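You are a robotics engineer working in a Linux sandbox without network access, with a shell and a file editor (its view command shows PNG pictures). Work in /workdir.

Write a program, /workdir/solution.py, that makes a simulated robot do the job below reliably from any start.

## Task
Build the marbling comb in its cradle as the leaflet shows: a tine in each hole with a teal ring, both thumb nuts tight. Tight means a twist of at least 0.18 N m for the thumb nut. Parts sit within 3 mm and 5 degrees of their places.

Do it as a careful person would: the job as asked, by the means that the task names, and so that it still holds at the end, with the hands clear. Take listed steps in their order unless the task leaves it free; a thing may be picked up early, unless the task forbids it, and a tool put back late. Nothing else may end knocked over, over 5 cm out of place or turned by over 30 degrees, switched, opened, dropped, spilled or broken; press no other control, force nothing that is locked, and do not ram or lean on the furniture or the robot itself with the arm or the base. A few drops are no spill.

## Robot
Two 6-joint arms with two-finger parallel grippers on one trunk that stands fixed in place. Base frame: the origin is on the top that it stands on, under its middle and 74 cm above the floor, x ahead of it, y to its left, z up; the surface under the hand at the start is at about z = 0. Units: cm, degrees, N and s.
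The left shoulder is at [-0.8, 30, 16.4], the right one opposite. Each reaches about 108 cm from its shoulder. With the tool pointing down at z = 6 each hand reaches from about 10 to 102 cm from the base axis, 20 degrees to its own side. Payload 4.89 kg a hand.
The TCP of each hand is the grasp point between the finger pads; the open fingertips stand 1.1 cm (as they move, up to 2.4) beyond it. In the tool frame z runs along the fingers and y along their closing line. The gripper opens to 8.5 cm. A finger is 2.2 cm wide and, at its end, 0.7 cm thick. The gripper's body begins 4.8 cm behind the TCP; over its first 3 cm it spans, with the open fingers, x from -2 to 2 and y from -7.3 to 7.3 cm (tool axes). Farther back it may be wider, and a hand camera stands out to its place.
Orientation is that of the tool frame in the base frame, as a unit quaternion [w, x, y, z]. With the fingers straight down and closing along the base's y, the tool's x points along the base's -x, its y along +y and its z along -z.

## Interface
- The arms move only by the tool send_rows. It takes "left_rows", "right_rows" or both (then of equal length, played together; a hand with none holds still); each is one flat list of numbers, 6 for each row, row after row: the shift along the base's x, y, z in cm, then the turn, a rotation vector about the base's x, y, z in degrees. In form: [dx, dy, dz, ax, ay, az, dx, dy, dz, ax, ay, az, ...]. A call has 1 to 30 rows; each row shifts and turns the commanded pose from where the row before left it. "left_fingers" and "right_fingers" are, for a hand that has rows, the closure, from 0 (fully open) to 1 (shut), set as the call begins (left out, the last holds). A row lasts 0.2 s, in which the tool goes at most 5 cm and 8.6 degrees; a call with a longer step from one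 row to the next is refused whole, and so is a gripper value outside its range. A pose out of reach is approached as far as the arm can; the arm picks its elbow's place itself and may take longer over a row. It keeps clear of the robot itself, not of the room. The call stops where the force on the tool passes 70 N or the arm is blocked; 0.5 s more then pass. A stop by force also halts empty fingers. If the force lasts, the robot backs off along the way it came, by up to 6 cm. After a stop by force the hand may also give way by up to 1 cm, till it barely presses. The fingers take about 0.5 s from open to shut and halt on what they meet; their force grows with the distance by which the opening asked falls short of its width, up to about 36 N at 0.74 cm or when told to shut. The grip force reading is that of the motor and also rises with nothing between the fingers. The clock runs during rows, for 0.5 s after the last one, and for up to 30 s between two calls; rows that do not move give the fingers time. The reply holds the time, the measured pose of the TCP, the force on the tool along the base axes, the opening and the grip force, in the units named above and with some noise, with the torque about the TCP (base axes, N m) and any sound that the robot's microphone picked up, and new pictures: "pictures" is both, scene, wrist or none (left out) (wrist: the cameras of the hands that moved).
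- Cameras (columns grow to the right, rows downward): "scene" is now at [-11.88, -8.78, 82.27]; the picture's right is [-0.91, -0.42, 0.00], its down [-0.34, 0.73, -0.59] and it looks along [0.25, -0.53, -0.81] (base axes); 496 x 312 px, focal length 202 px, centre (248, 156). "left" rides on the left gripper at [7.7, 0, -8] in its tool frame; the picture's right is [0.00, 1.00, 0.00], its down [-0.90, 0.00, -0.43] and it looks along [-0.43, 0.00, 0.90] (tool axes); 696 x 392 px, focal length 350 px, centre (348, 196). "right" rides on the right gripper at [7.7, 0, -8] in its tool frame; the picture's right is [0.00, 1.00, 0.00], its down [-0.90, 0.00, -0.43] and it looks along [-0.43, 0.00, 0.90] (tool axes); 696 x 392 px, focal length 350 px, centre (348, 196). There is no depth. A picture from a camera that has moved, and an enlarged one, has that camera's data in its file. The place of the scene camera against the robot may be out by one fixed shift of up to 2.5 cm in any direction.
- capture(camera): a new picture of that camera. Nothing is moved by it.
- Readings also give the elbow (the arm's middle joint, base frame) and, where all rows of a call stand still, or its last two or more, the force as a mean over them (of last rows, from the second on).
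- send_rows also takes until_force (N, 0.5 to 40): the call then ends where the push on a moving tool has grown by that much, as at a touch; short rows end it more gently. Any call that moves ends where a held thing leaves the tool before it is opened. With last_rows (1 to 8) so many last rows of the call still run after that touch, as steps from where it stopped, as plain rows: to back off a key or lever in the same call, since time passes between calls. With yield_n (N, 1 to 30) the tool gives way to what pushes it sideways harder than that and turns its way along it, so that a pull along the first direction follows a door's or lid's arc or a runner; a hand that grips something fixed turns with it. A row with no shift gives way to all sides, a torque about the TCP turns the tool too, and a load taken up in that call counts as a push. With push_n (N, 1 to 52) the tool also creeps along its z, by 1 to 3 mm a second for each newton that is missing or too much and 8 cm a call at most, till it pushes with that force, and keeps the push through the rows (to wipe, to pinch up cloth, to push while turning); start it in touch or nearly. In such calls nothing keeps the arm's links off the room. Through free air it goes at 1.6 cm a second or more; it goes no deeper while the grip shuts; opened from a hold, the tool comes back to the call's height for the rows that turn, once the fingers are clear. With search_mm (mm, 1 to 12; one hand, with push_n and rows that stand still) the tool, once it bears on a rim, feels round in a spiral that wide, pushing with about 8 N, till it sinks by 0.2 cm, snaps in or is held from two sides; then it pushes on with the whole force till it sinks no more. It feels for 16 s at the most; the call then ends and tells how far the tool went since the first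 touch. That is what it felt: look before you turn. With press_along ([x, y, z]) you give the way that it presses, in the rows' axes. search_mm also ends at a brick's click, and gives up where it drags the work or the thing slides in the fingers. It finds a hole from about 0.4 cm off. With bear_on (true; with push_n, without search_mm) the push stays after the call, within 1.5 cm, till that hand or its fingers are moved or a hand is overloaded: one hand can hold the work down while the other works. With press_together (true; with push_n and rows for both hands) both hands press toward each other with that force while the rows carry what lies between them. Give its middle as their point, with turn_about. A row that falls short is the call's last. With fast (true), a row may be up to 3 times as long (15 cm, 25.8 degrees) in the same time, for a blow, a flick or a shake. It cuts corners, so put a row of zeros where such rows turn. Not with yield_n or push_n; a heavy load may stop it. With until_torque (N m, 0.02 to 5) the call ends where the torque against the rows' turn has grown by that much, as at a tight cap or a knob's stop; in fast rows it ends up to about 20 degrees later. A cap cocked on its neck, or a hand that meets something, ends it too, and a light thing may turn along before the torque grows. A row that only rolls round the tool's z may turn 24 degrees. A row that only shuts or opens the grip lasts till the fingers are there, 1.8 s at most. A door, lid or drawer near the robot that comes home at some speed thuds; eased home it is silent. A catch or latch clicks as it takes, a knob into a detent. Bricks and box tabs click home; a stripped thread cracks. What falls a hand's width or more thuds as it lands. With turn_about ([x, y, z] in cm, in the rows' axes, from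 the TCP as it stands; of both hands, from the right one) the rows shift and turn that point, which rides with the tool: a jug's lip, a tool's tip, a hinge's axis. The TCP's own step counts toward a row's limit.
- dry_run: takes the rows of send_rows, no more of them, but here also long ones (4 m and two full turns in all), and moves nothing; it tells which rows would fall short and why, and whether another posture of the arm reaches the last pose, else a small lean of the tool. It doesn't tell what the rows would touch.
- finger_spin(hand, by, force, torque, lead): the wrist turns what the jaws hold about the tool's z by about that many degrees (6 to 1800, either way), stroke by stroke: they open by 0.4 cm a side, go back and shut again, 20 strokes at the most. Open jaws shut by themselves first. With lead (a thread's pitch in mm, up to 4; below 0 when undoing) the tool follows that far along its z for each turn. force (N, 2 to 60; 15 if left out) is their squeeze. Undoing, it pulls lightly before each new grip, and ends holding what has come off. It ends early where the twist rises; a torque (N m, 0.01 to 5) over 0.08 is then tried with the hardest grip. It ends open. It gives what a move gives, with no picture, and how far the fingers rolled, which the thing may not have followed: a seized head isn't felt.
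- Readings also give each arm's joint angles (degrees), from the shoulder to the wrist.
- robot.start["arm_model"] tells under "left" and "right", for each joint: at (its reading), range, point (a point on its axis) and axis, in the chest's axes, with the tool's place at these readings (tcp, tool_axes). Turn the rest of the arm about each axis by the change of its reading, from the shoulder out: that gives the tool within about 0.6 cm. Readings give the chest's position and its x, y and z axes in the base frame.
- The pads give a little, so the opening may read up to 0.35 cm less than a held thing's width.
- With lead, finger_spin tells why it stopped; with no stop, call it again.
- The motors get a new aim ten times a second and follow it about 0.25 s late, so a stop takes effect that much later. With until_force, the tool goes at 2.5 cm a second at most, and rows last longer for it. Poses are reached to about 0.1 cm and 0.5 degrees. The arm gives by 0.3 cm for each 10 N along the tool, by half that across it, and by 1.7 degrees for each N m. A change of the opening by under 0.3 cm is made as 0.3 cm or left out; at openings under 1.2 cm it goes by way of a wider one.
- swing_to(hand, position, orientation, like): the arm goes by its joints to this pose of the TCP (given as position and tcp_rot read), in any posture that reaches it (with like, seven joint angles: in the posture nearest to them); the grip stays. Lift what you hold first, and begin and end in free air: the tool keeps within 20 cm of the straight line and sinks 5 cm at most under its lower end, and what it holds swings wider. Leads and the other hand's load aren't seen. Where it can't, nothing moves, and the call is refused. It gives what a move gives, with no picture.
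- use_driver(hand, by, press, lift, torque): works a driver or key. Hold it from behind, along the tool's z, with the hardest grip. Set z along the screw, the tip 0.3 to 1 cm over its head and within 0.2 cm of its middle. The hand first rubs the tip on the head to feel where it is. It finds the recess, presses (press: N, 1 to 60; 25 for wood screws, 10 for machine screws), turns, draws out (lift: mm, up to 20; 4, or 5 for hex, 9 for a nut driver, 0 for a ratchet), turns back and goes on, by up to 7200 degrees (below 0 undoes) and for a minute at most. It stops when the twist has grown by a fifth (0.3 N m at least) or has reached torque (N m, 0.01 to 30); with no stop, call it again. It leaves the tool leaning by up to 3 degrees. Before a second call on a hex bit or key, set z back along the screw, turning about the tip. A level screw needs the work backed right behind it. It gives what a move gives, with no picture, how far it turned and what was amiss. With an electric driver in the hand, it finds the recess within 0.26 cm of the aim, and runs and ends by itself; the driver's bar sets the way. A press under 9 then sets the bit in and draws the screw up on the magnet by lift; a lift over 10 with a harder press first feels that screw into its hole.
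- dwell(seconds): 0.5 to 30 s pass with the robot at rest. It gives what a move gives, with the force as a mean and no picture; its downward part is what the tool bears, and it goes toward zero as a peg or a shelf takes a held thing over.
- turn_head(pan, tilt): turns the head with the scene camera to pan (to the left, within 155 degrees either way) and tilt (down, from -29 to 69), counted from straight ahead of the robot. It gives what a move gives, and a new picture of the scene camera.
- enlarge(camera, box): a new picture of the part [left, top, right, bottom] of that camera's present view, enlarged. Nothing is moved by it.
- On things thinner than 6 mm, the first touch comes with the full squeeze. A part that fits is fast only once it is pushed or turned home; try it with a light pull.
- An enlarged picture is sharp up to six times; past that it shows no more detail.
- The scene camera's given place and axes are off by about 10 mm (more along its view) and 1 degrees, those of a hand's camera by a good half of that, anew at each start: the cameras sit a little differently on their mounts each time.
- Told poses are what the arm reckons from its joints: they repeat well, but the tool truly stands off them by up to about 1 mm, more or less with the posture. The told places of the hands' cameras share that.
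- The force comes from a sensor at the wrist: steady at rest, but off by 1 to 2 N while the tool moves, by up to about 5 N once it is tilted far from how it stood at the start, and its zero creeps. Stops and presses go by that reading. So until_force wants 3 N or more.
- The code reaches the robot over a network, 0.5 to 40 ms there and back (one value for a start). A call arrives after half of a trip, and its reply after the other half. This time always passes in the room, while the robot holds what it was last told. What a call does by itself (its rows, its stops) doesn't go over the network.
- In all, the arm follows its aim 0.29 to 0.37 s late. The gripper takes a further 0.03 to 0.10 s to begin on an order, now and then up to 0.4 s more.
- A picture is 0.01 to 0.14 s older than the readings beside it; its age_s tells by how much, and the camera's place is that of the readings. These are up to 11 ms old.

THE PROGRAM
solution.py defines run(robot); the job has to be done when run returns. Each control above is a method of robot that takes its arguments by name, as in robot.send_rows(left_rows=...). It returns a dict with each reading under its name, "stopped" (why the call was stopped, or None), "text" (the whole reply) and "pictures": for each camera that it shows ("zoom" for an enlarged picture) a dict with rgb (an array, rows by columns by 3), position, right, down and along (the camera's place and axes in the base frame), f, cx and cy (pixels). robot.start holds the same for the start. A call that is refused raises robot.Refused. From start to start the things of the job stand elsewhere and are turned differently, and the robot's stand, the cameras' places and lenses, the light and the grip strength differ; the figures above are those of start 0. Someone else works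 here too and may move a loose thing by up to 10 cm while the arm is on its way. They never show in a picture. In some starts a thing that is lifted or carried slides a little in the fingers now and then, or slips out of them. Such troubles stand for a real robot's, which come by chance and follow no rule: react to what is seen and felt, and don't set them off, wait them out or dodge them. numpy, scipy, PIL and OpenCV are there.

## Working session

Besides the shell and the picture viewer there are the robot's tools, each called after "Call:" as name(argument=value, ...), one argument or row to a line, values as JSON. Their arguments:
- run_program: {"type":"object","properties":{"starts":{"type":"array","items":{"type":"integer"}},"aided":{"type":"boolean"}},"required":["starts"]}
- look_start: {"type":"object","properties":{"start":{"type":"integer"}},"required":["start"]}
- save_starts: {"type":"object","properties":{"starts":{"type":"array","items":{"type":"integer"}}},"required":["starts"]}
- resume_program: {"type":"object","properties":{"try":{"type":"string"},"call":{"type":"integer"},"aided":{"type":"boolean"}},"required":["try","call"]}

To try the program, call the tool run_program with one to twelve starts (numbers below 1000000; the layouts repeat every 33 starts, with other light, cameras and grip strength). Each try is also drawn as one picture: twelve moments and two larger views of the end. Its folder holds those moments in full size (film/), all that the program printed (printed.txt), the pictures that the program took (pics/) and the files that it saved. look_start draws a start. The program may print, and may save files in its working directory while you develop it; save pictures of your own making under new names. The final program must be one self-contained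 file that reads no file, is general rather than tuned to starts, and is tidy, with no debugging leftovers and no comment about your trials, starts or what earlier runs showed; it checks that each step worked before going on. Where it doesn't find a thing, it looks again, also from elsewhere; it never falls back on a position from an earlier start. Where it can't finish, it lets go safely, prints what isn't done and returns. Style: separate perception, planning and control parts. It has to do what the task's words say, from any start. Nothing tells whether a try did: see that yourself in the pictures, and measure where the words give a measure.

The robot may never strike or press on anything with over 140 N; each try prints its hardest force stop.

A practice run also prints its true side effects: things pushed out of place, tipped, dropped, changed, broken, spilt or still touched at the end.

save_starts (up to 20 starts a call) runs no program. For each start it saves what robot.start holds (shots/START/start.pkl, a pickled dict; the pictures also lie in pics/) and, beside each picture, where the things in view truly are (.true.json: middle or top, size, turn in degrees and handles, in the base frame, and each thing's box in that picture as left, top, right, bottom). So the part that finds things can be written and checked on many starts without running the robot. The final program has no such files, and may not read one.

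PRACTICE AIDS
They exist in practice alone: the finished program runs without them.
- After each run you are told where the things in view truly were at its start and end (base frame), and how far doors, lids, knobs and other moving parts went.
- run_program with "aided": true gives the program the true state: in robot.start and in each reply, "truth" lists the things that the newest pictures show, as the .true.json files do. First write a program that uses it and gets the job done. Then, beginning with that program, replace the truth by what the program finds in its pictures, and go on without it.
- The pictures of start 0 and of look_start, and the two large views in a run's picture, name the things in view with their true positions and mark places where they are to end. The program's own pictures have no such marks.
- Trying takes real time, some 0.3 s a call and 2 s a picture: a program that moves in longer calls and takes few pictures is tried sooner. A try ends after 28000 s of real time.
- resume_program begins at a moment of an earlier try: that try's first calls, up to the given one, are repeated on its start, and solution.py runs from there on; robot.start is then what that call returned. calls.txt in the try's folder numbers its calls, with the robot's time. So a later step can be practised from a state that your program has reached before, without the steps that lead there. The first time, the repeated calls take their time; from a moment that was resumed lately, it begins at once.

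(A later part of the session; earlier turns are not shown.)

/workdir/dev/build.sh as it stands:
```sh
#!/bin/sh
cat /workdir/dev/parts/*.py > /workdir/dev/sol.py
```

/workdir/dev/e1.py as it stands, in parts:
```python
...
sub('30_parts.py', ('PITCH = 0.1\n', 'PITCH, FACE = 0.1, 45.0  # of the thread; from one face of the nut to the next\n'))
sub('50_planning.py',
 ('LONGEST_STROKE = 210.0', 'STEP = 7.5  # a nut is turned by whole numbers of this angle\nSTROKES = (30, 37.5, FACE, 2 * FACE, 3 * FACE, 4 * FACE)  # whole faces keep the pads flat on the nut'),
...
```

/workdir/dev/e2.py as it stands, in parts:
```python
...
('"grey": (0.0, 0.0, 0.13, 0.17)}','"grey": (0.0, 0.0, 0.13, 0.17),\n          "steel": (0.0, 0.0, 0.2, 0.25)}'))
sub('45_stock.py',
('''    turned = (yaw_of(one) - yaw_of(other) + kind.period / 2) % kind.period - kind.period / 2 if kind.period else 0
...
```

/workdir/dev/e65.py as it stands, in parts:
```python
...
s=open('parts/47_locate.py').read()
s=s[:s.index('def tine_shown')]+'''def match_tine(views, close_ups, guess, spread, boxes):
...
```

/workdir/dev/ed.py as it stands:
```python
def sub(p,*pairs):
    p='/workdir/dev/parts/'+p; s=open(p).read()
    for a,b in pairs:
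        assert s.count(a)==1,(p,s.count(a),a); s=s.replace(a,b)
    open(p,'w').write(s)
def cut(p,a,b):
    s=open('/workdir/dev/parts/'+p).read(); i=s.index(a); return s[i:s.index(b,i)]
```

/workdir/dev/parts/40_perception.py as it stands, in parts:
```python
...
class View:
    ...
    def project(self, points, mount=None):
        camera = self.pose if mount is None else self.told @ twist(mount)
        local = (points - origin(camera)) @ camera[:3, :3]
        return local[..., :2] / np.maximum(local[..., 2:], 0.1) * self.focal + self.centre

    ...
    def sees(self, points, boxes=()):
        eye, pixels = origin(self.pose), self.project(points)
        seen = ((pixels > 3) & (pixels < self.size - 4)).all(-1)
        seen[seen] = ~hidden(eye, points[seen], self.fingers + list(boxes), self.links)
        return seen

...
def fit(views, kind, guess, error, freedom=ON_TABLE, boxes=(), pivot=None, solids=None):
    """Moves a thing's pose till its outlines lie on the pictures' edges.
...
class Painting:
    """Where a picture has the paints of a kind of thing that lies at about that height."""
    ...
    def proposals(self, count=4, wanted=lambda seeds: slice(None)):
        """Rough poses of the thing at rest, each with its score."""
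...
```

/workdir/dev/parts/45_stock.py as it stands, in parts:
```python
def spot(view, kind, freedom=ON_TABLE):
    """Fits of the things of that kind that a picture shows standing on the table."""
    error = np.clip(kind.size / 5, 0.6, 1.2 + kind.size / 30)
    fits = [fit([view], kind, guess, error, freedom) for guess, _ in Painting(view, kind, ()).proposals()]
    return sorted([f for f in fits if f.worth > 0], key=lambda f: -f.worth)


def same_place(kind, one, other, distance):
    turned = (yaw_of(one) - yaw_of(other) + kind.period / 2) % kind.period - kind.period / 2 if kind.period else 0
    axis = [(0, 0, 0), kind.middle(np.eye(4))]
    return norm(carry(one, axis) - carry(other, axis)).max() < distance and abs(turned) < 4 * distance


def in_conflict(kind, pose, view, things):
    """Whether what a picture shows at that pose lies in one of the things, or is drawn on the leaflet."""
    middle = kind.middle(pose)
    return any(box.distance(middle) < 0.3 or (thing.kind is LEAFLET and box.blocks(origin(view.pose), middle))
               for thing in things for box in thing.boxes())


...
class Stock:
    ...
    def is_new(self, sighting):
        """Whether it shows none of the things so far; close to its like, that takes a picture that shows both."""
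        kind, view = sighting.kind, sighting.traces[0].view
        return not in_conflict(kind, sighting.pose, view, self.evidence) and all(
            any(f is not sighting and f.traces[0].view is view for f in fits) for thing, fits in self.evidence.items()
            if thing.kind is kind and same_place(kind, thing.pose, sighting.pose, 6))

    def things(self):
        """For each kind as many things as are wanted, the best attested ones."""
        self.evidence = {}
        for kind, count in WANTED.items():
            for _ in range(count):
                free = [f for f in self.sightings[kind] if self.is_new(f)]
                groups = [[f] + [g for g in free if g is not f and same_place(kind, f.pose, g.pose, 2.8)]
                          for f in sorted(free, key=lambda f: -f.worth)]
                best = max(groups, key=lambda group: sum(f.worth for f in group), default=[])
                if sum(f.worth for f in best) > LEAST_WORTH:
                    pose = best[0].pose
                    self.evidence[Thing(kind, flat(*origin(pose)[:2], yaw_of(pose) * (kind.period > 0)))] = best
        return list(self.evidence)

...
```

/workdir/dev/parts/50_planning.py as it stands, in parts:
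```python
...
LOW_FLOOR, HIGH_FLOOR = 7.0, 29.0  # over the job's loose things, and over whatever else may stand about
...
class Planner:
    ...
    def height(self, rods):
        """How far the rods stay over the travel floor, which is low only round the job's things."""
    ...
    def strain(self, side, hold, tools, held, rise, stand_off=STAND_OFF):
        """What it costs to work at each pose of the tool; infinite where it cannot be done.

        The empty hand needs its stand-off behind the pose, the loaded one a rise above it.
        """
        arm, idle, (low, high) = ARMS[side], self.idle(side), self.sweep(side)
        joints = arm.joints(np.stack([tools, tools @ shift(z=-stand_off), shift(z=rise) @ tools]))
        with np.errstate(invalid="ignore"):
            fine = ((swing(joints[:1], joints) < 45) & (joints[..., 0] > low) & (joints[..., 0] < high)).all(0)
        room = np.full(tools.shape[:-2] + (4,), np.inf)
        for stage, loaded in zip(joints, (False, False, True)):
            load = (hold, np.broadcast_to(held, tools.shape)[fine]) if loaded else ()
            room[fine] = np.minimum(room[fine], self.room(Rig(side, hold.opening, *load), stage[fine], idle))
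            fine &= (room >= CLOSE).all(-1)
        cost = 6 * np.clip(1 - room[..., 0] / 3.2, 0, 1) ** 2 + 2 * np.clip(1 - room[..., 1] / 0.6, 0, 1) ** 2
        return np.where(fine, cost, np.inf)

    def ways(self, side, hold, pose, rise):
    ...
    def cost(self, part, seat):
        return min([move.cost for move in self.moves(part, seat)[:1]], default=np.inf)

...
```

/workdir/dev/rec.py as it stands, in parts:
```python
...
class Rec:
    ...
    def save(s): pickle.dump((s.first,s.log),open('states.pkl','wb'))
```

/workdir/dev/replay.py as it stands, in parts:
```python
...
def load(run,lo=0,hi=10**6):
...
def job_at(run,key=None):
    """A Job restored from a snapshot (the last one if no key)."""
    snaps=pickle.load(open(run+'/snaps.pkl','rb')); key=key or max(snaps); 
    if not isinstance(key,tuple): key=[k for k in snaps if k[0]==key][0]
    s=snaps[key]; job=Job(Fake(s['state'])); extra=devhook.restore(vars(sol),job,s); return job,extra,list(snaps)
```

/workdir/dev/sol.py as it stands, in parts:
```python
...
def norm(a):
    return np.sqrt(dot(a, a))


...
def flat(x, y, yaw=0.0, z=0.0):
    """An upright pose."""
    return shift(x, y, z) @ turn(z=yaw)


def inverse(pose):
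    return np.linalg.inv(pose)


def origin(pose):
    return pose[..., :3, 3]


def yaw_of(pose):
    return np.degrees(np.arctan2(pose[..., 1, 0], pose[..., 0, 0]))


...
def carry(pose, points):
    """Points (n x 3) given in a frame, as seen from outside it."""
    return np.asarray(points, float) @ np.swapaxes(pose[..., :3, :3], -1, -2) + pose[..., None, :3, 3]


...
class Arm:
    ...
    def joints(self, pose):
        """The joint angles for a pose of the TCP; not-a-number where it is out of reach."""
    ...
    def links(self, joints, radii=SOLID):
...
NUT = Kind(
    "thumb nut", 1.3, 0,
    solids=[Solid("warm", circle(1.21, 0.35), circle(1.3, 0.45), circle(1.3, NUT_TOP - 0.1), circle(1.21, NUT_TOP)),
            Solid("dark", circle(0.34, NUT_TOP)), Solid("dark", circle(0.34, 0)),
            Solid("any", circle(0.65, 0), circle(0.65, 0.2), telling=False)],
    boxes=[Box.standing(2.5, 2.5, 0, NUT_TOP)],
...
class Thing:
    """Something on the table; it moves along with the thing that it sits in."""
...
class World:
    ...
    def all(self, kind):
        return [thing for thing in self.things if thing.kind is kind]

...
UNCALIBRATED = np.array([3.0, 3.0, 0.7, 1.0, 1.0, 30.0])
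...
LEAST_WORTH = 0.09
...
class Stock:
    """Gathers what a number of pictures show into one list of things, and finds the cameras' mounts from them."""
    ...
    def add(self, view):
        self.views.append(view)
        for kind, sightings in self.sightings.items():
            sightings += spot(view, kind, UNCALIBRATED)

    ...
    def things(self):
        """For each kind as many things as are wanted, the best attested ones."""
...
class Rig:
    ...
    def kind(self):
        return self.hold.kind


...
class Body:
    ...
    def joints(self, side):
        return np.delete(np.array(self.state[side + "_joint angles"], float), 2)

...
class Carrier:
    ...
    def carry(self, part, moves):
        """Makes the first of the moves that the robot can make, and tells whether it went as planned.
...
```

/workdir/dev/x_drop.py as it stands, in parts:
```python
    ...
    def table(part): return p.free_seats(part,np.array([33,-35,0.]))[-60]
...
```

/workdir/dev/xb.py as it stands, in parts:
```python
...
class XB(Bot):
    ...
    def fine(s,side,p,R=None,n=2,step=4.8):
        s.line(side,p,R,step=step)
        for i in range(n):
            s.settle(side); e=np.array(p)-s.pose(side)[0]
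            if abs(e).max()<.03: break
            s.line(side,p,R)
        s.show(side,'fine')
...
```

```bash
cd /workdir/dev; cat > t74.py <<'E'
from replay import *
import sys
run=sys.argv[1]
body,views,truth=load(run,int(sys.argv[2]),int(sys.argv[3]))
S=Stock()
for v in views:
    n={k:len(s) for k,s in S.sightings.items()}
    S.add(v); T=S.things()
    print(v.name,origin(v.pose).round(),[(k.name,origin(f.pose).round(1).tolist(),round(yaw_of(f.pose)),round(f.worth,2)) for k,s in S.sightings.items() for f in s[n[k]:]])
    print('    ->',[(t.kind.name[:6],origin(t.pose)[:2].round().tolist()) for t in T])
print(LEAST_WORTH,UNCALIBRATED)
E
python3 t74.py ../runs/069_start588 0 25 | cut -c1-700; python3 t74.py ../runs/069_start582 0 52 | cut -c1-600
```

```text
001_left [31. -5. 45.] [('spine', [32.6, -38.3, -0.2], 88, np.float64(0.14)), ('spine', [32.4, -44.4, -0.3], 88, np.float64(0.0)), ('thumb nut', [39.9, -39.3, -0.1], 0, np.float64(0.15)), ('thumb nut', [38.4, -6.4, -0.4], 0, np.float64(0.09))]
    -> [('spine', [33.0, -38.0]), ('thumb ', [40.0, -39.0]), ('thumb ', [38.0, -6.0])]
002_right [ 28. -53.  36.] [('leaflet', [55.4, -52.0, 1.4], -94, np.float64(0.14)), ('spine', [33.3, -39.3, 0.9], 88, np.float64(0.28)), ('tine holder', [32.9, -78.8, 1.3], 116, np.float64(0.22)), ('handle bar', [30.4, -63.7, 1.0], 173, np.float64(0.12)), ('thumb nut', [40.9, -40.1, 0.3], 0, np.float64(0.11))]
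    -> [('leafle', [55.0, -52.0]), ('spine', [33.0, -39.0]), ('tine h', [33.0, -79.0]), ('handle', [30.0, -64.0]), ('thumb ', [40.0, -39.0]), ('thumb ', [38.0, -6.0])]
007_right [ 33. -25.  47.] [('spine', [31.6, -38.4, 1.0], 88, np.float64(0.27)), ('tine holder', [16.6, -6.5, 1.2], 50, np.float64(0.27)), ('handle bar', [31.6, -38.4, 1.1], 88, np.float64(0.24)), ('handle bar', [28.6, -62.7, 1.0], 173, np.float64(0.17)), ('thumb nut', [37.2, -6.3, 0.4], 0, np.float64(0.15)), ('thumb nut', [39.1, -39.8, -0.2], 0, np.float64(0.05))]
    -> [('leafle', [55.0, -52.0]), ('spine', [33.0, -39.0]), ('tine h', [17.0, -6.0]), ('tine h', [33.0, -79.0]), ('handle', [29.0, -63.0]), ('thumb ', [40.0, -39.0]), ('thumb ', [37.0, -6.0])]
011_right [ 37. -36.  47.] [('cradle', [20.0, -40.1, 1.2], 90, np.float64(0.11)), ('spine', [31.9, -38.0, 1.1], 88, np.float64(0.28)), ('tine holder', [16.9, -5.7, 0.8], 50, np.float64(0.08)), ('handle bar', [31.9, -38.0, 1.2], 88, np.float64(0.28)), ('handle bar', [28.7, -62.6, 0.4], 173, np.float64(0.06)), ('thumb nut', [39.4, -39.2, -0.4], 0, np.float64(0.15)), ('thumb nut', [37.5, -5.5, 0.2], 0, np.float64(0.15))]
    -> [('leafle', [55.0, -52.0]), ('cradle', [20.0, -40.0]), ('spine', [32.0, -38.0]), ('tine h', [17.0, -6.0]), ('tine h', [33.0, -79.0]), ('handle', [32.0, -38.0]), ('thumb ', [40.0, -39.0]), ('thumb ', [37.0, -6.0])]
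017_right [ 31. -27.  32.] [('cradle', [21.8, -40.7, 0.9], 90, np.float64(0.04)), ('spine', [33.8, -38.7, 0.9], 88, np.float64(0.28)), ('tine holder', [18.7, -6.7, 0.6], 50, np.float64(0.12)), ('thumb nut', [41.3, -40.0, 0.3], 0, np.float64(0.13))]
    -> [('leafle', [55.0, -52.0]), ('cradle', [20.0, -40.0]), ('spine', [32.0, -38.0]), ('tine h', [17.0, -6.0]), ('tine h', [33.0, -79.0]), ('handle', [32.0, -38.0]), ('thumb ', [40.0, -39.0]), ('thumb ', [37.0, -6.0])]
022_right [ 46. -18.  26.] [('cradle', [19.8, -40.8, 1.4], 90, np.float64(0.05)), ('spine', [31.8, -38.8, 1.3], 88, np.float64(0.17)), ('tine holder', [17.0, -6.9, 1.6], 51, np.float64(0.18)), ('thumb nut', [39.1, -40.1, 1.0], 0, np.float64(0.17))]
    -> [('leafle', [55.0, -52.0]), ('cradle', [20.0, -40.0]), ('spine', [32.0, -38.0]), ('tine h', [17.0, -6.0]), ('tine h', [33.0, -79.0]), ('handle', [32.0, -38.0]), ('thumb ', [39.0, -40.0]), ('thumb ', [37.0, -6.0])]
030_left [ 31. -27.  32.] [('cradle', [20.2, -40.2, 0.3], 90, np.float64(0.03)), ('spine', [32.2, -38.3, 0.3], 88, np.float64(0.28)), ('tine holder', [17.4, -6.2, 0.7], 50, np.float64(0.15)), ('thumb nut', [39.6, -39.5, -0.1], 0, np.float64(0.1))]
    -> [('leafle', [55.0, -52.0]), ('cradle', [20.0, -40.0]), ('spine', [32.0, -38.0]), ('tine h', [17.0, -6.0]), ('tine h', [33.0, -79.0]), ('handle', [32.0, -38.0]), ('thumb ', [39.0, -40.0]), ('thumb ', [37.0, -6.0])]
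034_left [ 46. -18.  26.] [('cradle', [20.8, -41.6, 0.5], 90, np.float64(0.08)), ('spine', [32.9, -39.5, 0.6], 88, np.float64(0.15)), ('tine holder', [17.9, -7.7, 0.3], 51, np.float64(0.2)), ('thumb nut', [40.2, -40.6, 0.5], 0, np.float64(0.17))]
    -> [('leafle', [55.0, -52.0]), ('cradle', [20.0, -40.0]), ('spine', [32.0, -38.0]), ('tine h', [18.0, -8.0]), ('tine h', [33.0, -79.0]), ('handle', [32.0, -38.0]), ('thumb ', [39.0, -40.0]), ('thumb ', [37.0, -6.0])]
0.09 [ 3.   3.   0.7  1.   1.  30. ]
001_left [48. -3. 42.] [('leaflet', [85.8, -15.2, 0.1], -21, np.float64(0.01))]
    -> []
002_right [ 36. -46.  36.] []
    -> []
006_right [ 52. -21.  40.] [('cradle', [20.5, -40.5, -0.7], 90, np.float64(0.14)), ('spine', [23.4, -17.7, -0.5], -2, np.float64(0.27)), ('tine holder', [26.3, -6.0, -0.2], 92, np.float64(0.16)), ('handle bar', [14.4, -59.8, -1.1], 167, np.float64(0.12)), ('thumb nut', [15.5, 2.6, -0.1], 0, np.float64(0.11))]
    -> [('cradle', [20.0, -40.0]), ('spine', [23.0, -18.0]), ('tine h', [26.0, -6.0]), ('handle', [14.0, -60.0]), ('thumb ', [16.0, 3.0])]
010_right [ 54. -39.  40.] [('cradle', [20.7, -40.5, -0.7], 90, np.float64(0.11)), ('spine', [23.7, -17.7, -0.5], -1, np.float64(0.19)), ('tine holder', [26.7, -6.1, -0.1], 93, np.float64(0.2)), ('handle bar', [14.5, -59.9, -1.3], 167, np.float64(0.18)), ('thumb nut', [15.9, 2.5, -0.1], 0, np.float64(0.13))]
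    -> [('cradle', [20.0, -40.0]), ('spine', [23.0, -18.0]), ('tine h', [27.0, -6.0]), ('handle', [14.0, -60.0]), ('thumb ', [16.0, 2.0])]
014_left [55. -6. 40.] []
    -> [('cradle', [20.0, -40.0]), ('spine', [23.0, -18.0]), ('tine h', [27.0, -6.0]), ('handle', [14.0, -60.0]), ('thumb ', [16.0, 2.0])]
018_right [ 32. -68.  50.] [('tine holder', [32.9, -75.3, -0.4], 70, np.float64(0.28)), ('handle bar', [14.9, -60.8, -0.3], 168, np.float64(0.27))]
    -> [('cradle', [20.0, -40.0]), ('spine', [23.0, -18.0]), ('tine h', [27.0, -6.0]), ('tine h', [33.0, -75.0]), ('handle', [15.0, -61.0]), ('thumb ', [16.0, 2.0])]
022_left [ 45. -10.  40.] [('tine holder', [26.1, -6.8, -0.9], 92, np.float64(0.28)), ('thumb nut', [15.7, 1.6, -0.2], 0, np.float64(0.14))]
    -> [('cradle', [20.0, -40.0]), ('spine', [23.0, -18.0]), ('tine h', [26.0, -7.0]), ('tine h', [33.0, -75.0]), ('handle', [15.0, -61.0]), ('thumb ', [16.0, 2.0])]
026_left [ 4.  0. 50.] [('tine holder', [26.2, -6.1, -0.8], 92, np.float64(0.23)), ('thumb nut', [15.2, 2.6, -0.2], 0, np.float64(0.05))]
    -> [('cradle', [20.0, -40.0]), ('spine', [23.0, -18.0]), ('tine h', [26.0, -7.0]), ('tine h', [33.0, -75.0]), ('handle', [15.0, -61.0]), ('thumb ', [16.0, 2.0])]
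030_right [ 28. -68.  50.] [('leaflet', [47.3, -36.2, -0.7], -87, np.float64(0.26)), ('cradle', [19.9, -41.5, -0.1], 90, np.float64(0.09)), ('tine holder', [32.2, -75.2, -0.6], 70, np.float64(0.28)), ('handle bar', [14.1, -60.6, 0.1], 168, np.float64(0.24))]
    -> [('leafle', [47.0, -36.0]), ('cradle', [20.0, -40.0]), ('spine', [23.0, -18.0]), ('tine h', [26.0, -7.0]), ('tine h', [33.0, -75.0]), ('handle', [15.0, -61.0]), ('thumb ', [16.0, 2.0])]
034_left [-4. 26. 41.] [('tine holder', [26.5, -6.2, -0.7], 93, np.float64(0.15)), ('thumb nut', [15.5, 2.6, -0.2], 0, np.float64(0.09))]
    -> [('leafle', [47.0, -36.0]), ('cradle', [20.0, -40.0]), ('spine', [23.0, -18.0]), ('tine h', [26.0, -7.0]), ('tine h', [33.0, -75.0]), ('handle', [15.0, -61.0]), ('thumb ', [16.0, 2.0])]
038_left [20. 11. 50.] [('tine holder', [26.2, -7.0, -1.0], 93, np.float64(0.21)), ('thumb nut', [15.3, 1.8, -0.2], 0, np.float64(0.03))]
    -> [('leafle', [47.0, -36.0]), ('cradle', [20.0, -40.0]), ('spine', [23.0, -18.0]), ('tine h', [26.0, -7.0]), ('tine h', [33.0, -75.0]), ('handle', [15.0, -61.0]), ('thumb ', [15.0, 2.0])]
043_right [-33. -40.  40.] [('spine', [23.1, -19.1, -0.4], 179, np.float64(0.05))]
    -> [('leafle', [47.0, -36.0]), ('cradle', [20.0, -40.0]), ('spine', [23.0, -19.0]), ('tine h', [26.0, -7.0]), ('tine h', [33.0, -75.0]), ('handle', [15.0, -61.0]), ('thumb ', [15.0, 2.0])]
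047_left [ 4. 14. 48.] [('spine', [23.5, -17.9, -1.0], -1, np.float64(0.03)), ('tine holder', [26.2, -6.2, -0.8], 93, np.float64(0.13)), ('thumb nut', [15.2, 2.6, -0.0], 0, np.float64(0.12))]
    -> [('leafle', [47.0, -36.0]), ('cradle', [20.0, -40.0]), ('spine', [23.0, -19.0]), ('tine h', [26.0, -7.0]), ('tine h', [33.0, -75.0]), ('handle', [15.0, -61.0]), ('thumb ', [15.0, 2.0])]
051_left [  4. -12.  40.] [('spine', [23.8, -18.1, -1.4], 179, np.float64(0.06)), ('tine holder', [26.2, -6.3, -0.8], 92, np.float64(0.21)), ('thumb nut', [15.2, 2.1, -0.1], 0, np.float64(0.15))]
    -> [('leafle', [47.0, -36.0]), ('cradle', [20.0, -40.0]), ('spine', [24.0, -18.0]), ('tine h', [26.0, -7.0]), ('tine h', [33.0, -75.0]), ('handle', [15.0, -61.0]), ('thumb ', [15.0, 2.0])]
056_left [49. 13. 40.] [('spine', [23.5, -18.6, -0.9], -1, np.float64(0.16)), ('tine holder', [26.2, -6.9, -1.0], 93, np.float64(0.17)), ('thumb nut', [16.0, 1.9, -0.2], 0, np.float64(0.14))]
    -> [('leafle', [47.0, -36.0]), ('cradle', [20.0, -40.0]), ('spine', [23.0, -19.0]), ('tine h', [26.0, -7.0]), ('tine h', [33.0, -75.0]), ('handle', [15.0, -61.0]), ('thumb ', [15.0, 2.0])]
060_left [ 6. 20. 48.] [('tine holder', [26.3, -6.1, -0.7], 92, np.float64(0.13)), ('thumb nut', [15.4, 2.7, 0.0], 0, np.float64(0.13))]
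    -> [('leafle', [47.0, -36.0]), ('cradle', [20.0, -40.0]), ('spine', [23.0, -19.0]), ('tine h', [26.0, -7.0]), ('tine h', [33.0, -75.0]), ('handle', [15.0, -61.0]), ('thumb ', [15.0, 2.0])]
064_left [19.  0. 47.] [('cradle', [20.8, -41.2, -0.1], 90, np.float64(0.05)), ('spine', [23.7, -18.5, -0.8], -1, np.float64(0.12)), ('tine holder', [26.7, -6.9, -0.9], 92, np.float64(0.09)), ('thumb nut', [15.7, 1.8, -0.3], 0, np.float64(0.13))]
    -> [('leafle', [47.0, -36.0]), ('cradle', [20.0, -40.0]), ('spine', [23.0, -19.0]), ('tine h', [26.0, -7.0]), ('tine h', [33.0, -75.0]), ('handle', [15.0, -61.0]), ('thumb ', [15.0, 2.0])]
067_left [35. 12. 47.] [('spine', [23.7, -18.6, -0.8], -1, np.float64(0.26)), ('tine holder', [26.5, -6.9, -0.8], 93, np.float64(0.18)), ('thumb nut', [16.0, 1.9, -0.2], 0, np.float64(0.05))]
    -> [('leafle', [47.0, -36.0]), ('cradle', [20.0, -40.0]), ('spine', [23.0, -19.0]), ('tine h', [26.0, -7.0]), ('tine h', [33.0, -75.0]), ('handle', [15.0, -61.0]), ('thumb ', [15.0, 2.0])]
0.09 [ 3.   3.   0.7  1.   1.  30. ]
```

```bash
cd /workdir/dev; cat > t75.py <<'E'
from replay import *
from PIL import Image
run='/workdir/runs/069_start582'
body,views,truth=load(run,0,112)
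P=np.array([[21.1,-81.8,0.7]]); crops=[]
for v in views:
    px=v.project(P)[0]
    if (px>0).all() and (px<v.size).all() and carry(inverse(v.pose),P)[0,2]>0:
        pr=Painting(v,NUT,()).proposals()
        print(v.name,px.round(),v.sees(P,[]),round(float(norm(P[0]-origin(v.pose)))),[(origin(g).round(1).tolist(),round(float(s),2)) for g,s in pr])
        f=fit([v],NUT,flat(21.1,-81.8,0),0.6,UNCALIBRATED); print('   ',f.shown,f.in_view,f.worth)
        x,y=px.astype(int); crops.append(Image.fromarray(v.rgb).crop((x-50,y-40,x+50,y+40)).resize((400,320)))
im=Image.new('RGB',(1600,640))
for i,c in enumerate(crops[:8]): im.paste(c,(i%4*400,i//4*320))
im.save('/tmp/a582.png')
E
python3 t75.py; sed -n 1,175p parts/40_perception.py
```

```text
018_right [365.  74.] [ True] 52 []
    0.35 0.7142857142857143 -0.18877551020408165
030_right [237. 203.] [ True] 52 []
    0.55 0.6428571428571429 -0.07025510204081631
043_right [122. 308.] [ True] 79 []
    0.8 0.6 0.028800000000000023
069_right [122. 308.] [ True] 79 []
    0.8 0.6 0.028800000000000023
090_right [379. 316.] [ True] 69 [([22.6, -81.0, 0.0], 0.54)]
    0.3986013986013986 0.6666666666666666 -0.14284382284382283
093_right [333. 195.] [ True] 42 []
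    1.0 0.6896551724137931 0.13317479191438766
097_left [614. 364.] [False] 102 [([16.1, 1.7, 0.0], 0.7)]
    0.75 0.3333333333333333 0.0
134_right [ 58. 175.] [ True] 64 [([20.9, -81.9, 0.0], 0.79)]
    1.0 0.6896551724137931 0.13317479191438766
# =============================================================================
# Perception
# =============================================================================

# Paints as log(red / green) and log(blue / green) against the grey of the table, and their spreads.
PAINTS = {"wood": (0.24, -0.46, 0.14, 0.2), "walnut": (0.38, -0.22, 0.16, 0.14), "brass": (0.22, -1.0, 0.24, 0.34),
          "teal": (-0.8, -0.03, 0.4, 0.2), "blue": (-0.55, 0.36, 0.28, 0.18), "grey": (0.0, 0.0, 0.13, 0.17),
          "steel": (0.0, 0.0, 0.2, 0.25)}
LEAST_STEP = {"warm": 0.16, "cool": 0.16, "dark": 0.16, "light": 0.14, "paper": 0.08, "any": 0.08}
SIGHT = 90.0  # things are looked for up to this far from the camera
ON_TABLE = np.array([3.0, 3.0, 1e-3, 1e-3, 1e-3, 30.0])  # how far a fit may move a thing, for each freedom
UNCALIBRATED = np.array([3.0, 3.0, 0.7, 1.0, 1.0, 30.0])
ANY_WAY = np.array([1.0, 1.0, 1.0, 5.0, 5.0, 5.0])
NEARLY_KNOWN = np.array([0.2, 0.2, 0.15, 0.4, 0.4, 0.5])
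JUST_SHIFTED = np.array([0.04, 0.04, 0.04, 1e-3, 1e-3, 1e-3])
AS_GRIPPED = np.array([0.12, 0.1, 0.015, 1.2, 1.2, 0.6])
SLID = np.array([0.5, 0.1, 0.3, 1.2, 6.0, 0.6])
PADS = (0, 0, 1.7)  # where the pads bear on a part, in the tool frame
MOUNT_ERROR = np.array([0.5, 0.5, 0.5, 0.6, 0.6, 0.6])
WANTED = {LEAFLET: 1, CRADLE: 1, SPINE: 1, HOLDER: 2, BAR: 1, NUT: 2}
LEAST_WORTH = 0.09
SURROUND = 18.0  # parts may be put down up to this far from the job's things


class View:
    """One picture, with the place of its camera and the pieces of the robot that stand before it."""

    def __init__(self, side, picture, mount, fingers, links, whole=None):
        axes = Rotation.from_matrix(np.stack([picture[key] for key in ("right", "down", "along")], 1))
        self.told = frame(axes.as_matrix(), np.array(picture["position"], float))
        self.focal, self.centre = picture["f"], np.array([picture["cx"], picture["cy"]]) - 0.5
        self.side, self.mount, self.fingers, self.links = side, mount, fingers, links
        self.colours = cv2.GaussianBlur(picture["rgb"].astype(np.float32), (0, 0), 0.7)
        logs = np.log(self.colours + 10)
        self.size = np.array(logs.shape[1::-1])
        light, tint = logs.mean(-1), logs[..., ::2] - logs[..., 1:2]
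        if whole is None:
            grey = (norm(tint) < 0.2) & (light > np.quantile(light, 0.3))
            self.table = (np.median(light[grey]), np.median(tint[grey], 0)) if grey.any() else (light.mean(), 0)
        else:
            self.table = whole.table
        self.light, self.tint = light - self.table[0], tint - self.table[1]

    @property
    def pose(self):
        return self.told @ twist(self.mount)

    def project(self, points, mount=None):
        camera = self.pose if mount is None else self.told @ twist(mount)
        local = (points - origin(camera)) @ camera[:3, :3]
        return local[..., :2] / np.maximum(local[..., 2:], 0.1) * self.focal + self.centre

    def ground(self, pixels, z):
        """The points at height z that these pixels look at."""
        rays = vec(*np.moveaxis((pixels - self.centre) / self.focal, -1, 0), 1) @ self.pose[:3, :3].T
        return origin(self.pose) + rays * ((z - self.pose[2, 3]) / np.minimum(rays[..., 2], -1e-3))[..., None]

    def scale(self, points):
        """Pixels for each cm at these points."""
        return self.focal / np.maximum((points - origin(self.pose)) @ self.pose[:3, 2], 1)

    def sees(self, points, boxes=()):
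        eye, pixels = origin(self.pose), self.project(points)
        seen = ((pixels > 3) & (pixels < self.size - 4)).all(-1)
        seen[seen] = ~hidden(eye, points[seen], self.fingers + list(boxes), self.links)
        return seen

    def sample(self, image, pixels):
        flat_pixels = pixels.reshape(-1, 2)
        x, y = (np.clip(flat_pixels[:, k], 0, self.size[k] - 1) for k in (0, 1))
        return map_coordinates(image, [y, x], order=1).reshape(pixels.shape[:-1])

    def stands_out(self, operation, width):
        """How much lighter, or darker, than their surroundings the spots and lines under that width are."""
        size = int(width * self.focal / self.pose[2, 3] / 2) * 2 + 1
        return cv2.morphologyEx(self.light, operation, cv2.getStructuringElement(cv2.MORPH_ELLIPSE, (size, size)))

    def paint(self, name):
        """For each pixel, how like that paint it is, from 0 to 1."""
        if name == "slate":
            return self.paint("grey") * np.clip((-0.25 - self.light) / 0.25, 0, 1)
        if name == "gleam":
            lighter = np.minimum(self.stands_out(cv2.MORPH_TOPHAT, 2.0), self.light + 0.1)
            return self.paint("steel") * np.clip(lighter / 0.14 - 0.3, 0, 1)
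        if name == "wire":
            thin = self.stands_out(cv2.MORPH_TOPHAT, 0.7) + self.stands_out(cv2.MORPH_BLACKHAT, 0.7)
            return self.paint("steel") * np.clip(thin / 0.14 - 0.4, 0, 1)
        if name == "ink":
            return np.clip((-0.25 - self.light) / 0.3, 0, 1)
        red, blue, red_spread, blue_spread = PAINTS[name]
        off = ((self.tint[..., 0] - red) / red_spread) ** 2 + ((self.tint[..., 1] - blue) / blue_spread) ** 2
        return np.exp(-0.25 * off ** 2)

    def cue(self, name):
        """Pictures in which a solid with that cue is higher than its surroundings."""
        warmth = self.tint[..., 0] - self.tint[..., 1]
        return {"warm": [warmth], "cool": [-warmth], "dark": [-self.light], "light": [self.light],
                "paper": [self.light + warmth], "any": [self.light, 0.7 * warmth]}[name]


def hidden(eye, points, boxes, links):
    """Whether a box or a link of the robot lies between the eye and each point."""
    near = points + 0.2 * unit(eye - points)
    behind = (segment_distance(eye[..., None, :], near[..., None, :], links.a, links.b) < links.radius).any(-1)
    for box in boxes:
        behind |= box.blocks(eye, near)
    return behind


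@dataclass
class Trace:
    """Points on the outlines of a thing, and where a picture shows an edge for them."""

    view: View
    points: np.ndarray
    normals: np.ndarray
    pixels: np.ndarray
    found: np.ndarray
    telling: np.ndarray
    in_view: float

    def misfit(self, pose, mount=None):
        return dot(self.view.project(carry(pose, self.points), mount) - self.pixels, self.normals)

    def agrees(self, pose):
        allowed = np.maximum(1.3, 0.06 * self.view.scale(carry(pose, self.points)))
        return self.found & (np.abs(self.misfit(pose)) < allowed)

    def shown(self, pose):
        """The share of the telling outlines in view that the picture bears out; ends count as much as sides."""
        agrees = self.agrees(pose)
        lengthwise = unit(np.diff(self.view.project(carry(pose, [(0, 0, 0), (1, 0, 0)])), axis=0))
        ends = np.abs(dot(self.normals, lengthwise)) > 0.7
        groups = [agrees[self.telling & these] for these in (ends, ~ends)]
        weights = [min(len(group), 8) for group in groups]
        return sum(group.mean() * w for group, w in zip(groups, weights) if w) / max(sum(weights), 1)


def outline(view, solid, pose):
    """Points along a solid's outline, in its own frame, with the outward direction in the picture."""
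    pixels = view.project(carry(pose, solid.corners))
    hull = cv2.convexHull(pixels.astype(np.float32), returnPoints=False).ravel()
    ends = np.roll(hull, -1)
    sides = pixels[ends] - pixels[hull]
    way = np.concatenate([[0], np.cumsum(norm(sides))])
    count = int(np.clip(way[-1] / 5, 8, 160))
    along = (np.arange(count) + 0.5) / count * way[-1]
    side = np.clip(np.searchsorted(way, along) - 1, 0, len(hull) - 1)
    part = ((along - way[side]) / (norm(sides)[side] + 1e-9))[:, None]
    points = solid.corners[hull[side]] * (1 - part) + solid.corners[ends[side]] * part
    normals = unit(sides[side][:, ::-1] * [1, -1])
    return points, normals * np.sign(dot(normals, pixels[hull[side]] - pixels[hull].mean(0)))[:, None]


def find_edges(view, cue, pixels, normals, reach):
    """For each pixel the clearest edge of that cue along its normal, within reach pixels."""
    offsets = np.arange(-np.ceil(reach) - 4, np.ceil(reach) + 4.1, 0.5)
    lines = pixels[:, None] + offsets[:, None] * normals[:, None]
    lines = lines + np.array([-1.5, 0, 1.5])[:, None, None, None] * (normals[:, ::-1] * [1, -1])[:, None]

    def falls(images):
        return np.stack([-8 * gaussian_filter1d(view.sample(image, lines).mean(0), 1.6, order=1, mode="nearest")
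                         for image in images], -1)

    def best_peak(curves, around, width):
        near = (offsets[1:-1] - around) / width
        peaks = (curves[:, 1:-1] >= curves[:, :-2]) & (curves[:, 1:-1] > curves[:, 2:]) & (np.abs(near) <= 1)
        liking = peaks * np.clip(curves[:, 1:-1], 0, None) * np.exp(-near ** 2)
        best = liking.argmax(1) + 1
        before, at, after = (curves[np.arange(len(best)), best + k] for k in (-1, 0, 1))
        exact = offsets[best] + 0.25 * (before - after) / np.minimum(before - 2 * at + after, -1e-6)
        return exact, at * (liking.max(1) > 0)

    steps = falls(view.cue(cue))
    rough, step = best_peak(norm(steps) if cue == "any" else steps[..., 0], 0, reach)
```

View /tmp/a582.png

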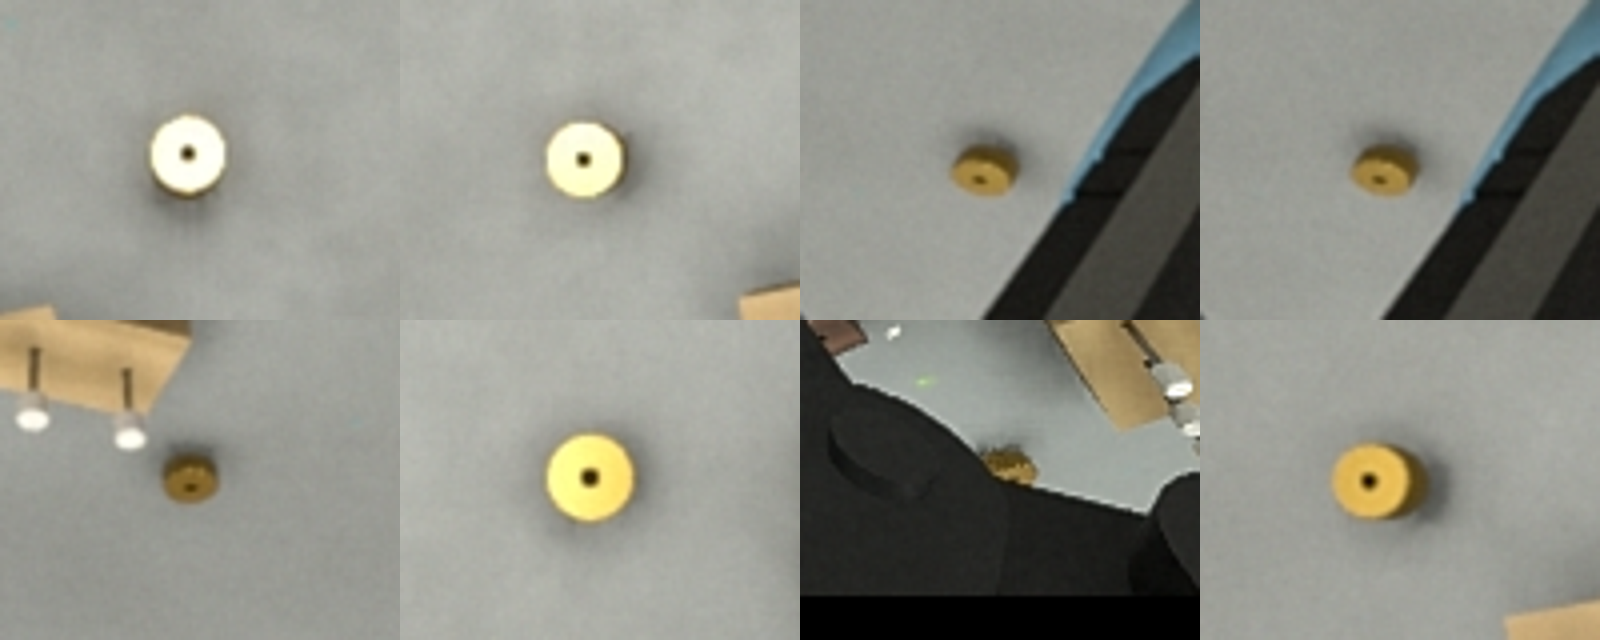

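```bash
cd /workdir/dev; sed -n 175,310p parts/40_perception.py; cat >> t75.py <<'E'
for v in views:
    if v.name[:3] in ('018','030','093','134'):
        x,y=v.project(P)[0].astype(int); c=v.colours[y-14:y+15,x-14:x+15].reshape(-1,3); c=c[c[:,0]>np.quantile(c[:,0],0.8)-3]; print(v.name,np.quantile(c,[.1,.5,.9],axis=0).round().tolist(),v.table)
E
python3 t75.py | tail -4
```

```text
    rough, step = best_peak(norm(steps) if cue == "any" else steps[..., 0], 0, reach)
    exact, contrast = best_peak(norm(falls(np.moveaxis(view.colours, -1, 0))), rough[:, None], 2.5)
    found = step > LEAST_STEP[cue]
    return pixels + (found * np.where(contrast > 0, exact, rough))[:, None] * normals, found


def trace(view, kind, pose, error, boxes=(), solids=None):
    """Looks for a thing's outlines within error cm of where the pose puts them."""
    edge_on = abs(unit(origin(view.pose) - kind.middle(pose)) @ pose[:3, 2]) < 0.2
    solids = [solid for solid in solids or kind.solids if solid.telling or (
        np.ptp(solid.corners, axis=0).max() > 1.6 * error and tilt_of(pose) >= solid.from_tilt
        and not (solid.flat and edge_on))]
    outlines = [outline(view, solid, pose) for solid in solids]
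    points, normals = (np.concatenate(column) for column in zip(*outlines))
    owner = np.repeat(np.arange(len(solids)), [len(line[0]) for line in outlines])
    cues, telling = (np.array([getattr(solid, key) for solid in solids])[owner] for key in ("cue", "telling"))
    places = carry(pose, points)
    own = [Box(pose @ box.pose, box.half * (1 if kind.period else [0.85, 0.85, 1]) - 0.1) for box in kind.boxes]
    seen = view.sees(places, own + list(boxes))
    reach = max(2.5, error * np.median(view.scale(places)))
    pixels, found = view.project(places), np.zeros(len(points), bool)
    for cue in set(cues[seen]):
        these = seen & (cues == cue)
        pixels[these], found[these] = find_edges(view, cue, pixels[these], normals[these], reach)
    in_view = seen[telling].mean() if telling.any() else seen.mean()
    return Trace(view, points[seen], normals[seen], pixels[seen], found[seen], telling[seen], in_view)


@dataclass
class Fit:
    kind: Kind
    pose: np.ndarray
    shown: float  # share of the outlines in view that the pictures bear out
    in_view: float
    traces: list

    @property
    def worth(self):
        """How much this fit speaks for the thing being there."""
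        return (self.shown - self.kind.chance) * self.in_view ** 2 if self.in_view > 0.4 else 0.0


def fit(views, kind, guess, error, freedom=ON_TABLE, boxes=(), pivot=None, solids=None):
    """Moves a thing's pose till its outlines lie on the pictures' edges.

    The freedoms are those of the pivot, a frame in the thing's own; if none is given, a level one at its middle.
    """
    pivot = inverse(guess) @ shift(*kind.middle(guess)) if pivot is None else pivot
    if not kind.period and abs((guess @ pivot)[:3, 2] @ guess[:3, 2]) > 0.99:
        freedom = freedom * [1, 1, 1, 1, 1, 1e-3]

    def posed(x):
        return guess @ pivot @ twist(x * freedom) @ inverse(pivot)

    x = np.zeros(6)
    for reach in np.geomspace(error, min(error, 0.12), 5):
        traces = [trace(view, kind, posed(x), reach, boxes, solids) for view in views]
        noise = [max(0.5, 0.25 * reach * view.scale(origin(guess))) for view in views]

        def misfits(x):
            pose = posed(x)
            return np.concatenate([t.misfit(pose)[t.found] / n for t, n in zip(traces, noise)])

        x = robust_solve(misfits, x)[0]
    pose = posed(x)
    traces = [trace(view, kind, pose, min(error, 0.12), boxes, solids) for view in views]
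    weights = [t.telling.sum() + 1e-6 for t in traces]
    shown = np.average([t.shown(pose) for t in traces], weights=weights)
    return Fit(kind, pose, shown, max(t.in_view for t in traces), traces)


def robust_solve(misfits, x):
    """Least squares that discounts outliers; each unknown is expected within 1 of 0. Also gives the covariance."""
    for _ in range(4):
        now = misfits(x)
        slopes = np.stack([(misfits(x + 1e-4 * axis) - now) / 1e-4 for axis in np.eye(len(x))], 1)
        weighted = slopes.T / (1 + (now / 2) ** 2) ** 2 / 4
        spread = np.linalg.inv(weighted @ slopes + np.eye(len(x)))
        x = x - spread @ (weighted @ now + x)
    return x, spread


class Painting:
    """Where a picture has the paints of a kind of thing that lies at about that height."""

    def __init__(self, view, kind, boxes, z=0.0):
        self.view, self.kind, self.z, self.anchor = view, kind, z, kind.marks[0].points[0]
        self.step = 0.15 if kind is TINE else min(1.0, kind.size / 3)
        columns, rows = (np.arange(2, size, 4) for size in view.size)
        self.pixels = np.stack(grid(columns, rows), -1).astype(float)
        places = view.ground(self.pixels, z + self.anchor[2] + 0.5)
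        seen = view.sees(places, boxes) & (norm(places - origin(view.pose)) < SIGHT)
        seen = cv2.resize(seen.reshape(len(columns), -1).T.astype(np.uint8), tuple(view.size.tolist()),
                          interpolation=cv2.INTER_NEAREST) > 0
        seen[[0, -1]] = seen[:, [0, -1]] = False
        blur = 0.25 * self.step * view.focal / view.pose[2, 3]
        paints = {name: np.where(seen, cv2.GaussianBlur(view.paint(name), (0, 0), blur), np.nan)
                  for name in {marks.paint for marks in kind.marks}}
        self.images = [paints[marks.paint] for marks in kind.marks]

    def shares(self, frames):
        """How much each set of marks has its paint, if the thing lies on each of these frames."""
        for image, marks in zip(self.images, self.kind.marks):
            at = np.clip(self.view.project(carry(frames, marks.points)) + 0.5, 0, self.view.size - 1).astype(int)
            values, least = image[at[..., 1], at[..., 0]], 0.75 * len(marks.points) if marks.weight > 0 else 1
            yield np.nansum(values, -1) / np.maximum(np.isfinite(values).sum(-1), least)

    def scores(self, frames):
        return sum(marks.weight * share for marks, share in zip(self.kind.marks, self.shares(frames)))

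    def proposals(self, count=4, wanted=lambda seeds: slice(None)):
        """Rough poses of the thing at rest, each with its score."""
        kind, step, z = self.kind, self.step, self.z + self.anchor[2]
        painted = self.pixels[self.images[0][tuple(self.pixels.T[::-1].astype(int))] > 0.3]
        seeds = vec(*(np.unique(np.round(self.view.ground(painted, z)[:, :2] / step), axis=0) * step).T, z)
        seeds = seeds[wanted(seeds)]
        turned = turn(z=kind.headings(3.0 if kind is TINE else np.clip(70 / kind.size, 5, 10))) @ shift(*-self.anchor)
        scores, poses = np.array([self.scores(frame(way[:3, :3], seeds + origin(way))) for way in turned]), []
        while len(poses) < count and scores.max(initial=0) > 0.4:
            way, seed = np.unravel_index(scores.argmax(), scores.shape)
            poses.append((shift(*seeds[seed]) @ turned[way] @ kind.rest, scores[way, seed]))
            scores[:, norm(seeds - seeds[seed]) < np.clip(kind.size / 2, 2.5, 6)] = 0
        return poses


def match_paints(paintings, guess, spread):
    """The pose near the guess that best suits the paints in all the pictures; spread is as for a fit's freedom."""
    kind, chance = paintings[0].kind, np.random.default_rng(0)
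    pivot = shift(*kind.middle(guess))
    steps = chance.normal(size=(3000, 6)) * spread
    for _ in range(6):
        frames = pivot @ twist(steps) @ inverse(pivot) @ guess @ inverse(kind.rest)
        best = steps[np.argsort(-sum(painting.scores(frames) for painting in paintings))[:20]]
        steps = best[chance.integers(len(best), size=600)] + chance.normal(size=(600, 6)) * 0.5 * best.std(0)
    return pivot @ twist(np.median(best, 0)) @ inverse(pivot) @ guess

018_right [[249.0, 248.0, 228.0], [254.0, 254.0, 241.0], [255.0, 255.0, 245.0]] (np.float32(5.177269), array([-0.007, -0.044], dtype=float32))
030_right [[252.0, 251.0, 200.0], [254.0, 254.0, 213.0], [255.0, 255.0, 226.0]] (np.float32(5.1727695), array([-0.006, -0.045], dtype=float32))
093_right [[253.0, 230.0, 115.0], [255.0, 245.0, 132.0], [255.0, 254.0, 149.0]] (np.float32(5.194296), array([-0.006, -0.044], dtype=float32))
134_right [[217.0, 179.0, 83.0], [226.0, 186.0, 88.0], [233.0, 190.0, 93.0]] (np.float32(5.146421), array([-0.004, -0.046], dtype=float32))
```

```bash
cd /workdir/dev; cat > t76.py <<'E'
from replay import *
import sys
out={}
for run in sorted(glob.glob('/workdir/runs/06[679]_start*')):
    try: job,extra,keys=job_at(run); job,extra,keys=job_at(run,min(keys))
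    except Exception as e: continue
    body,views,truth=load(run,0,min(min(keys)[0],60))
    nuts=np.array([origin(t.pose) for t in job.world.all(NUT)]); good=0; bad=[]
    for v in views:
        for f in spot(v,NUT,UNCALIBRATED):
            if norm((nuts-origin(f.pose))[:,:2]).min()<3: good+=1
            elif not in_conflict(NUT,f.pose,v,job.world.things): bad.append((v.name,origin(f.pose).round().tolist(),round(float(f.worth),2)))
    print(run[-12:],len(views),good,bad,flush=True)
E
python3 t76.py > /tmp/n_before.txt & sleep 8
python3 - <<'E'
from ed import *
sub('40_perception.py',('''        return np.exp(-0.25 * off ** 2)
''','''        return np.maximum(np.exp(-0.25 * off ** 2), self.glare() if name == "brass" else 0)

    def glare(self):
        """For each pixel, how like brass it is that throws back the light."""
        red, green, blue = np.moveaxis(self.colours, -1, 0)
        return np.clip((np.minimum(red, green) - 225) / 15, 0, 1) * np.clip((green - blue - 6) / 8, 0, 1)
'''))
sub('45_stock.py',('''        kind, view = sighting.kind, sighting.traces[0].view
        return not in_conflict(kind, sighting.pose, view, self.evidence) and all(
''','''        kind, view = sighting.kind, sighting.traces[0].view
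        return not in_conflict(kind, stood(sighting), view, self.evidence) and all(
'''),
('''                    pose = best[0].pose
                    self.evidence[Thing(kind, flat(*origin(pose)[:2], yaw_of(pose) * (kind.period > 0)))] = best
''','''                    self.evidence[Thing(kind, stood(best[0]))] = best
'''),
('''def same_place(''','''def stood(sighting):
    """A sighting's pose, set upright on the table."""
    return flat(*origin(sighting.pose)[:2], yaw_of(sighting.pose) * (sighting.kind.period > 0))


def same_place('''))
sub('50_planning.py',('''        The empty hand needs its stand-off behind the pose, the loaded one a rise above it.
''','''        The empty hand needs its stand-off behind the pose, the loaded one a rise above it.
        A wrist that comes down far from the job's things might meet something else, which costs dear.
'''),
('''        return np.where(fine, cost, np.inf)
''','''        if fine.any():
            wrist_height = self.height(arm.links(joints[:, fine])[arm.WRIST]).min(0) + LOW_FLOOR
            cost[fine] += (np.maximum(4 - wrist_height, 0) / 4) ** 2
        return np.where(fine, cost, np.inf)
'''))
E
sh build.sh; python3 t76.py > /tmp/n_after.txt; wait; paste -d'\n' /tmp/n_before.txt /tmp/n_after.txt | uniq -u | cut -c1-250
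```

```text
066_start510 9 10 []
066_start510 9 11 []
066_start515 9 9 []
066_start515 9 10 []
066_start519 13 5 []
066_start519 13 6 []
067_start520 12 12 []
067_start520 12 13 []
067_start524 9 3 []
067_start524 9 5 []
067_start548 8 9 []
067_start548 8 10 []
069_start573 9 8 []
069_start573 9 9 []
069_start576 9 12 []
069_start576 9 13 []
069_start579 16 8 []
069_start579 16 9 []
069_start585 12 5 []
069_start585 12 6 []
069_start591 13 6 []
069_start591 13 7 []
```

```bash
cd /workdir/dev; grep -v "\[\]" /tmp/n_after.txt; cat >> t75.py <<'E'
for v in views:
    if v.name[:3] in ('018','030','093','134'):
        for g,s in Painting(v,NUT,()).proposals():
            f=fit([v],NUT,g,0.6,UNCALIBRATED); print(v.name,origin(g).round(1),s,f.shown,f.in_view,f.worth)
E
python3 t75.py | tail -4; python3 t74.py ../runs/069_start588 0 25 | tail -2 | cut -c1-400
```

```text
030_right [ 20.4 -82.3   0. ] 0.9469149110345558 0.55 0.6428571428571429 -0.07025510204081631
030_right [ 28.2 -58.1   0. ] 0.5926011799003357 0.0 0.6428571428571429 -0.2975510204081633
093_right [ 20.4 -81.9   0. ] 0.8976590035818333 1.0 0.6896551724137931 0.13317479191438766
134_right [ 20.9 -81.9   0. ] 0.7866181341581978 1.0 0.6896551724137931 0.13317479191438766
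    -> [('leafle', [55.0, -52.0]), ('cradle', [20.0, -40.0]), ('spine', [32.0, -38.0]), ('tine h', [18.0, -8.0]), ('tine h', [33.0, -79.0]), ('handle', [29.0, -63.0]), ('thumb ', [39.0, -40.0]), ('thumb ', [37.0, -6.0])]
0.09 [ 3.   3.   0.7  1.   1.  30. ]
```

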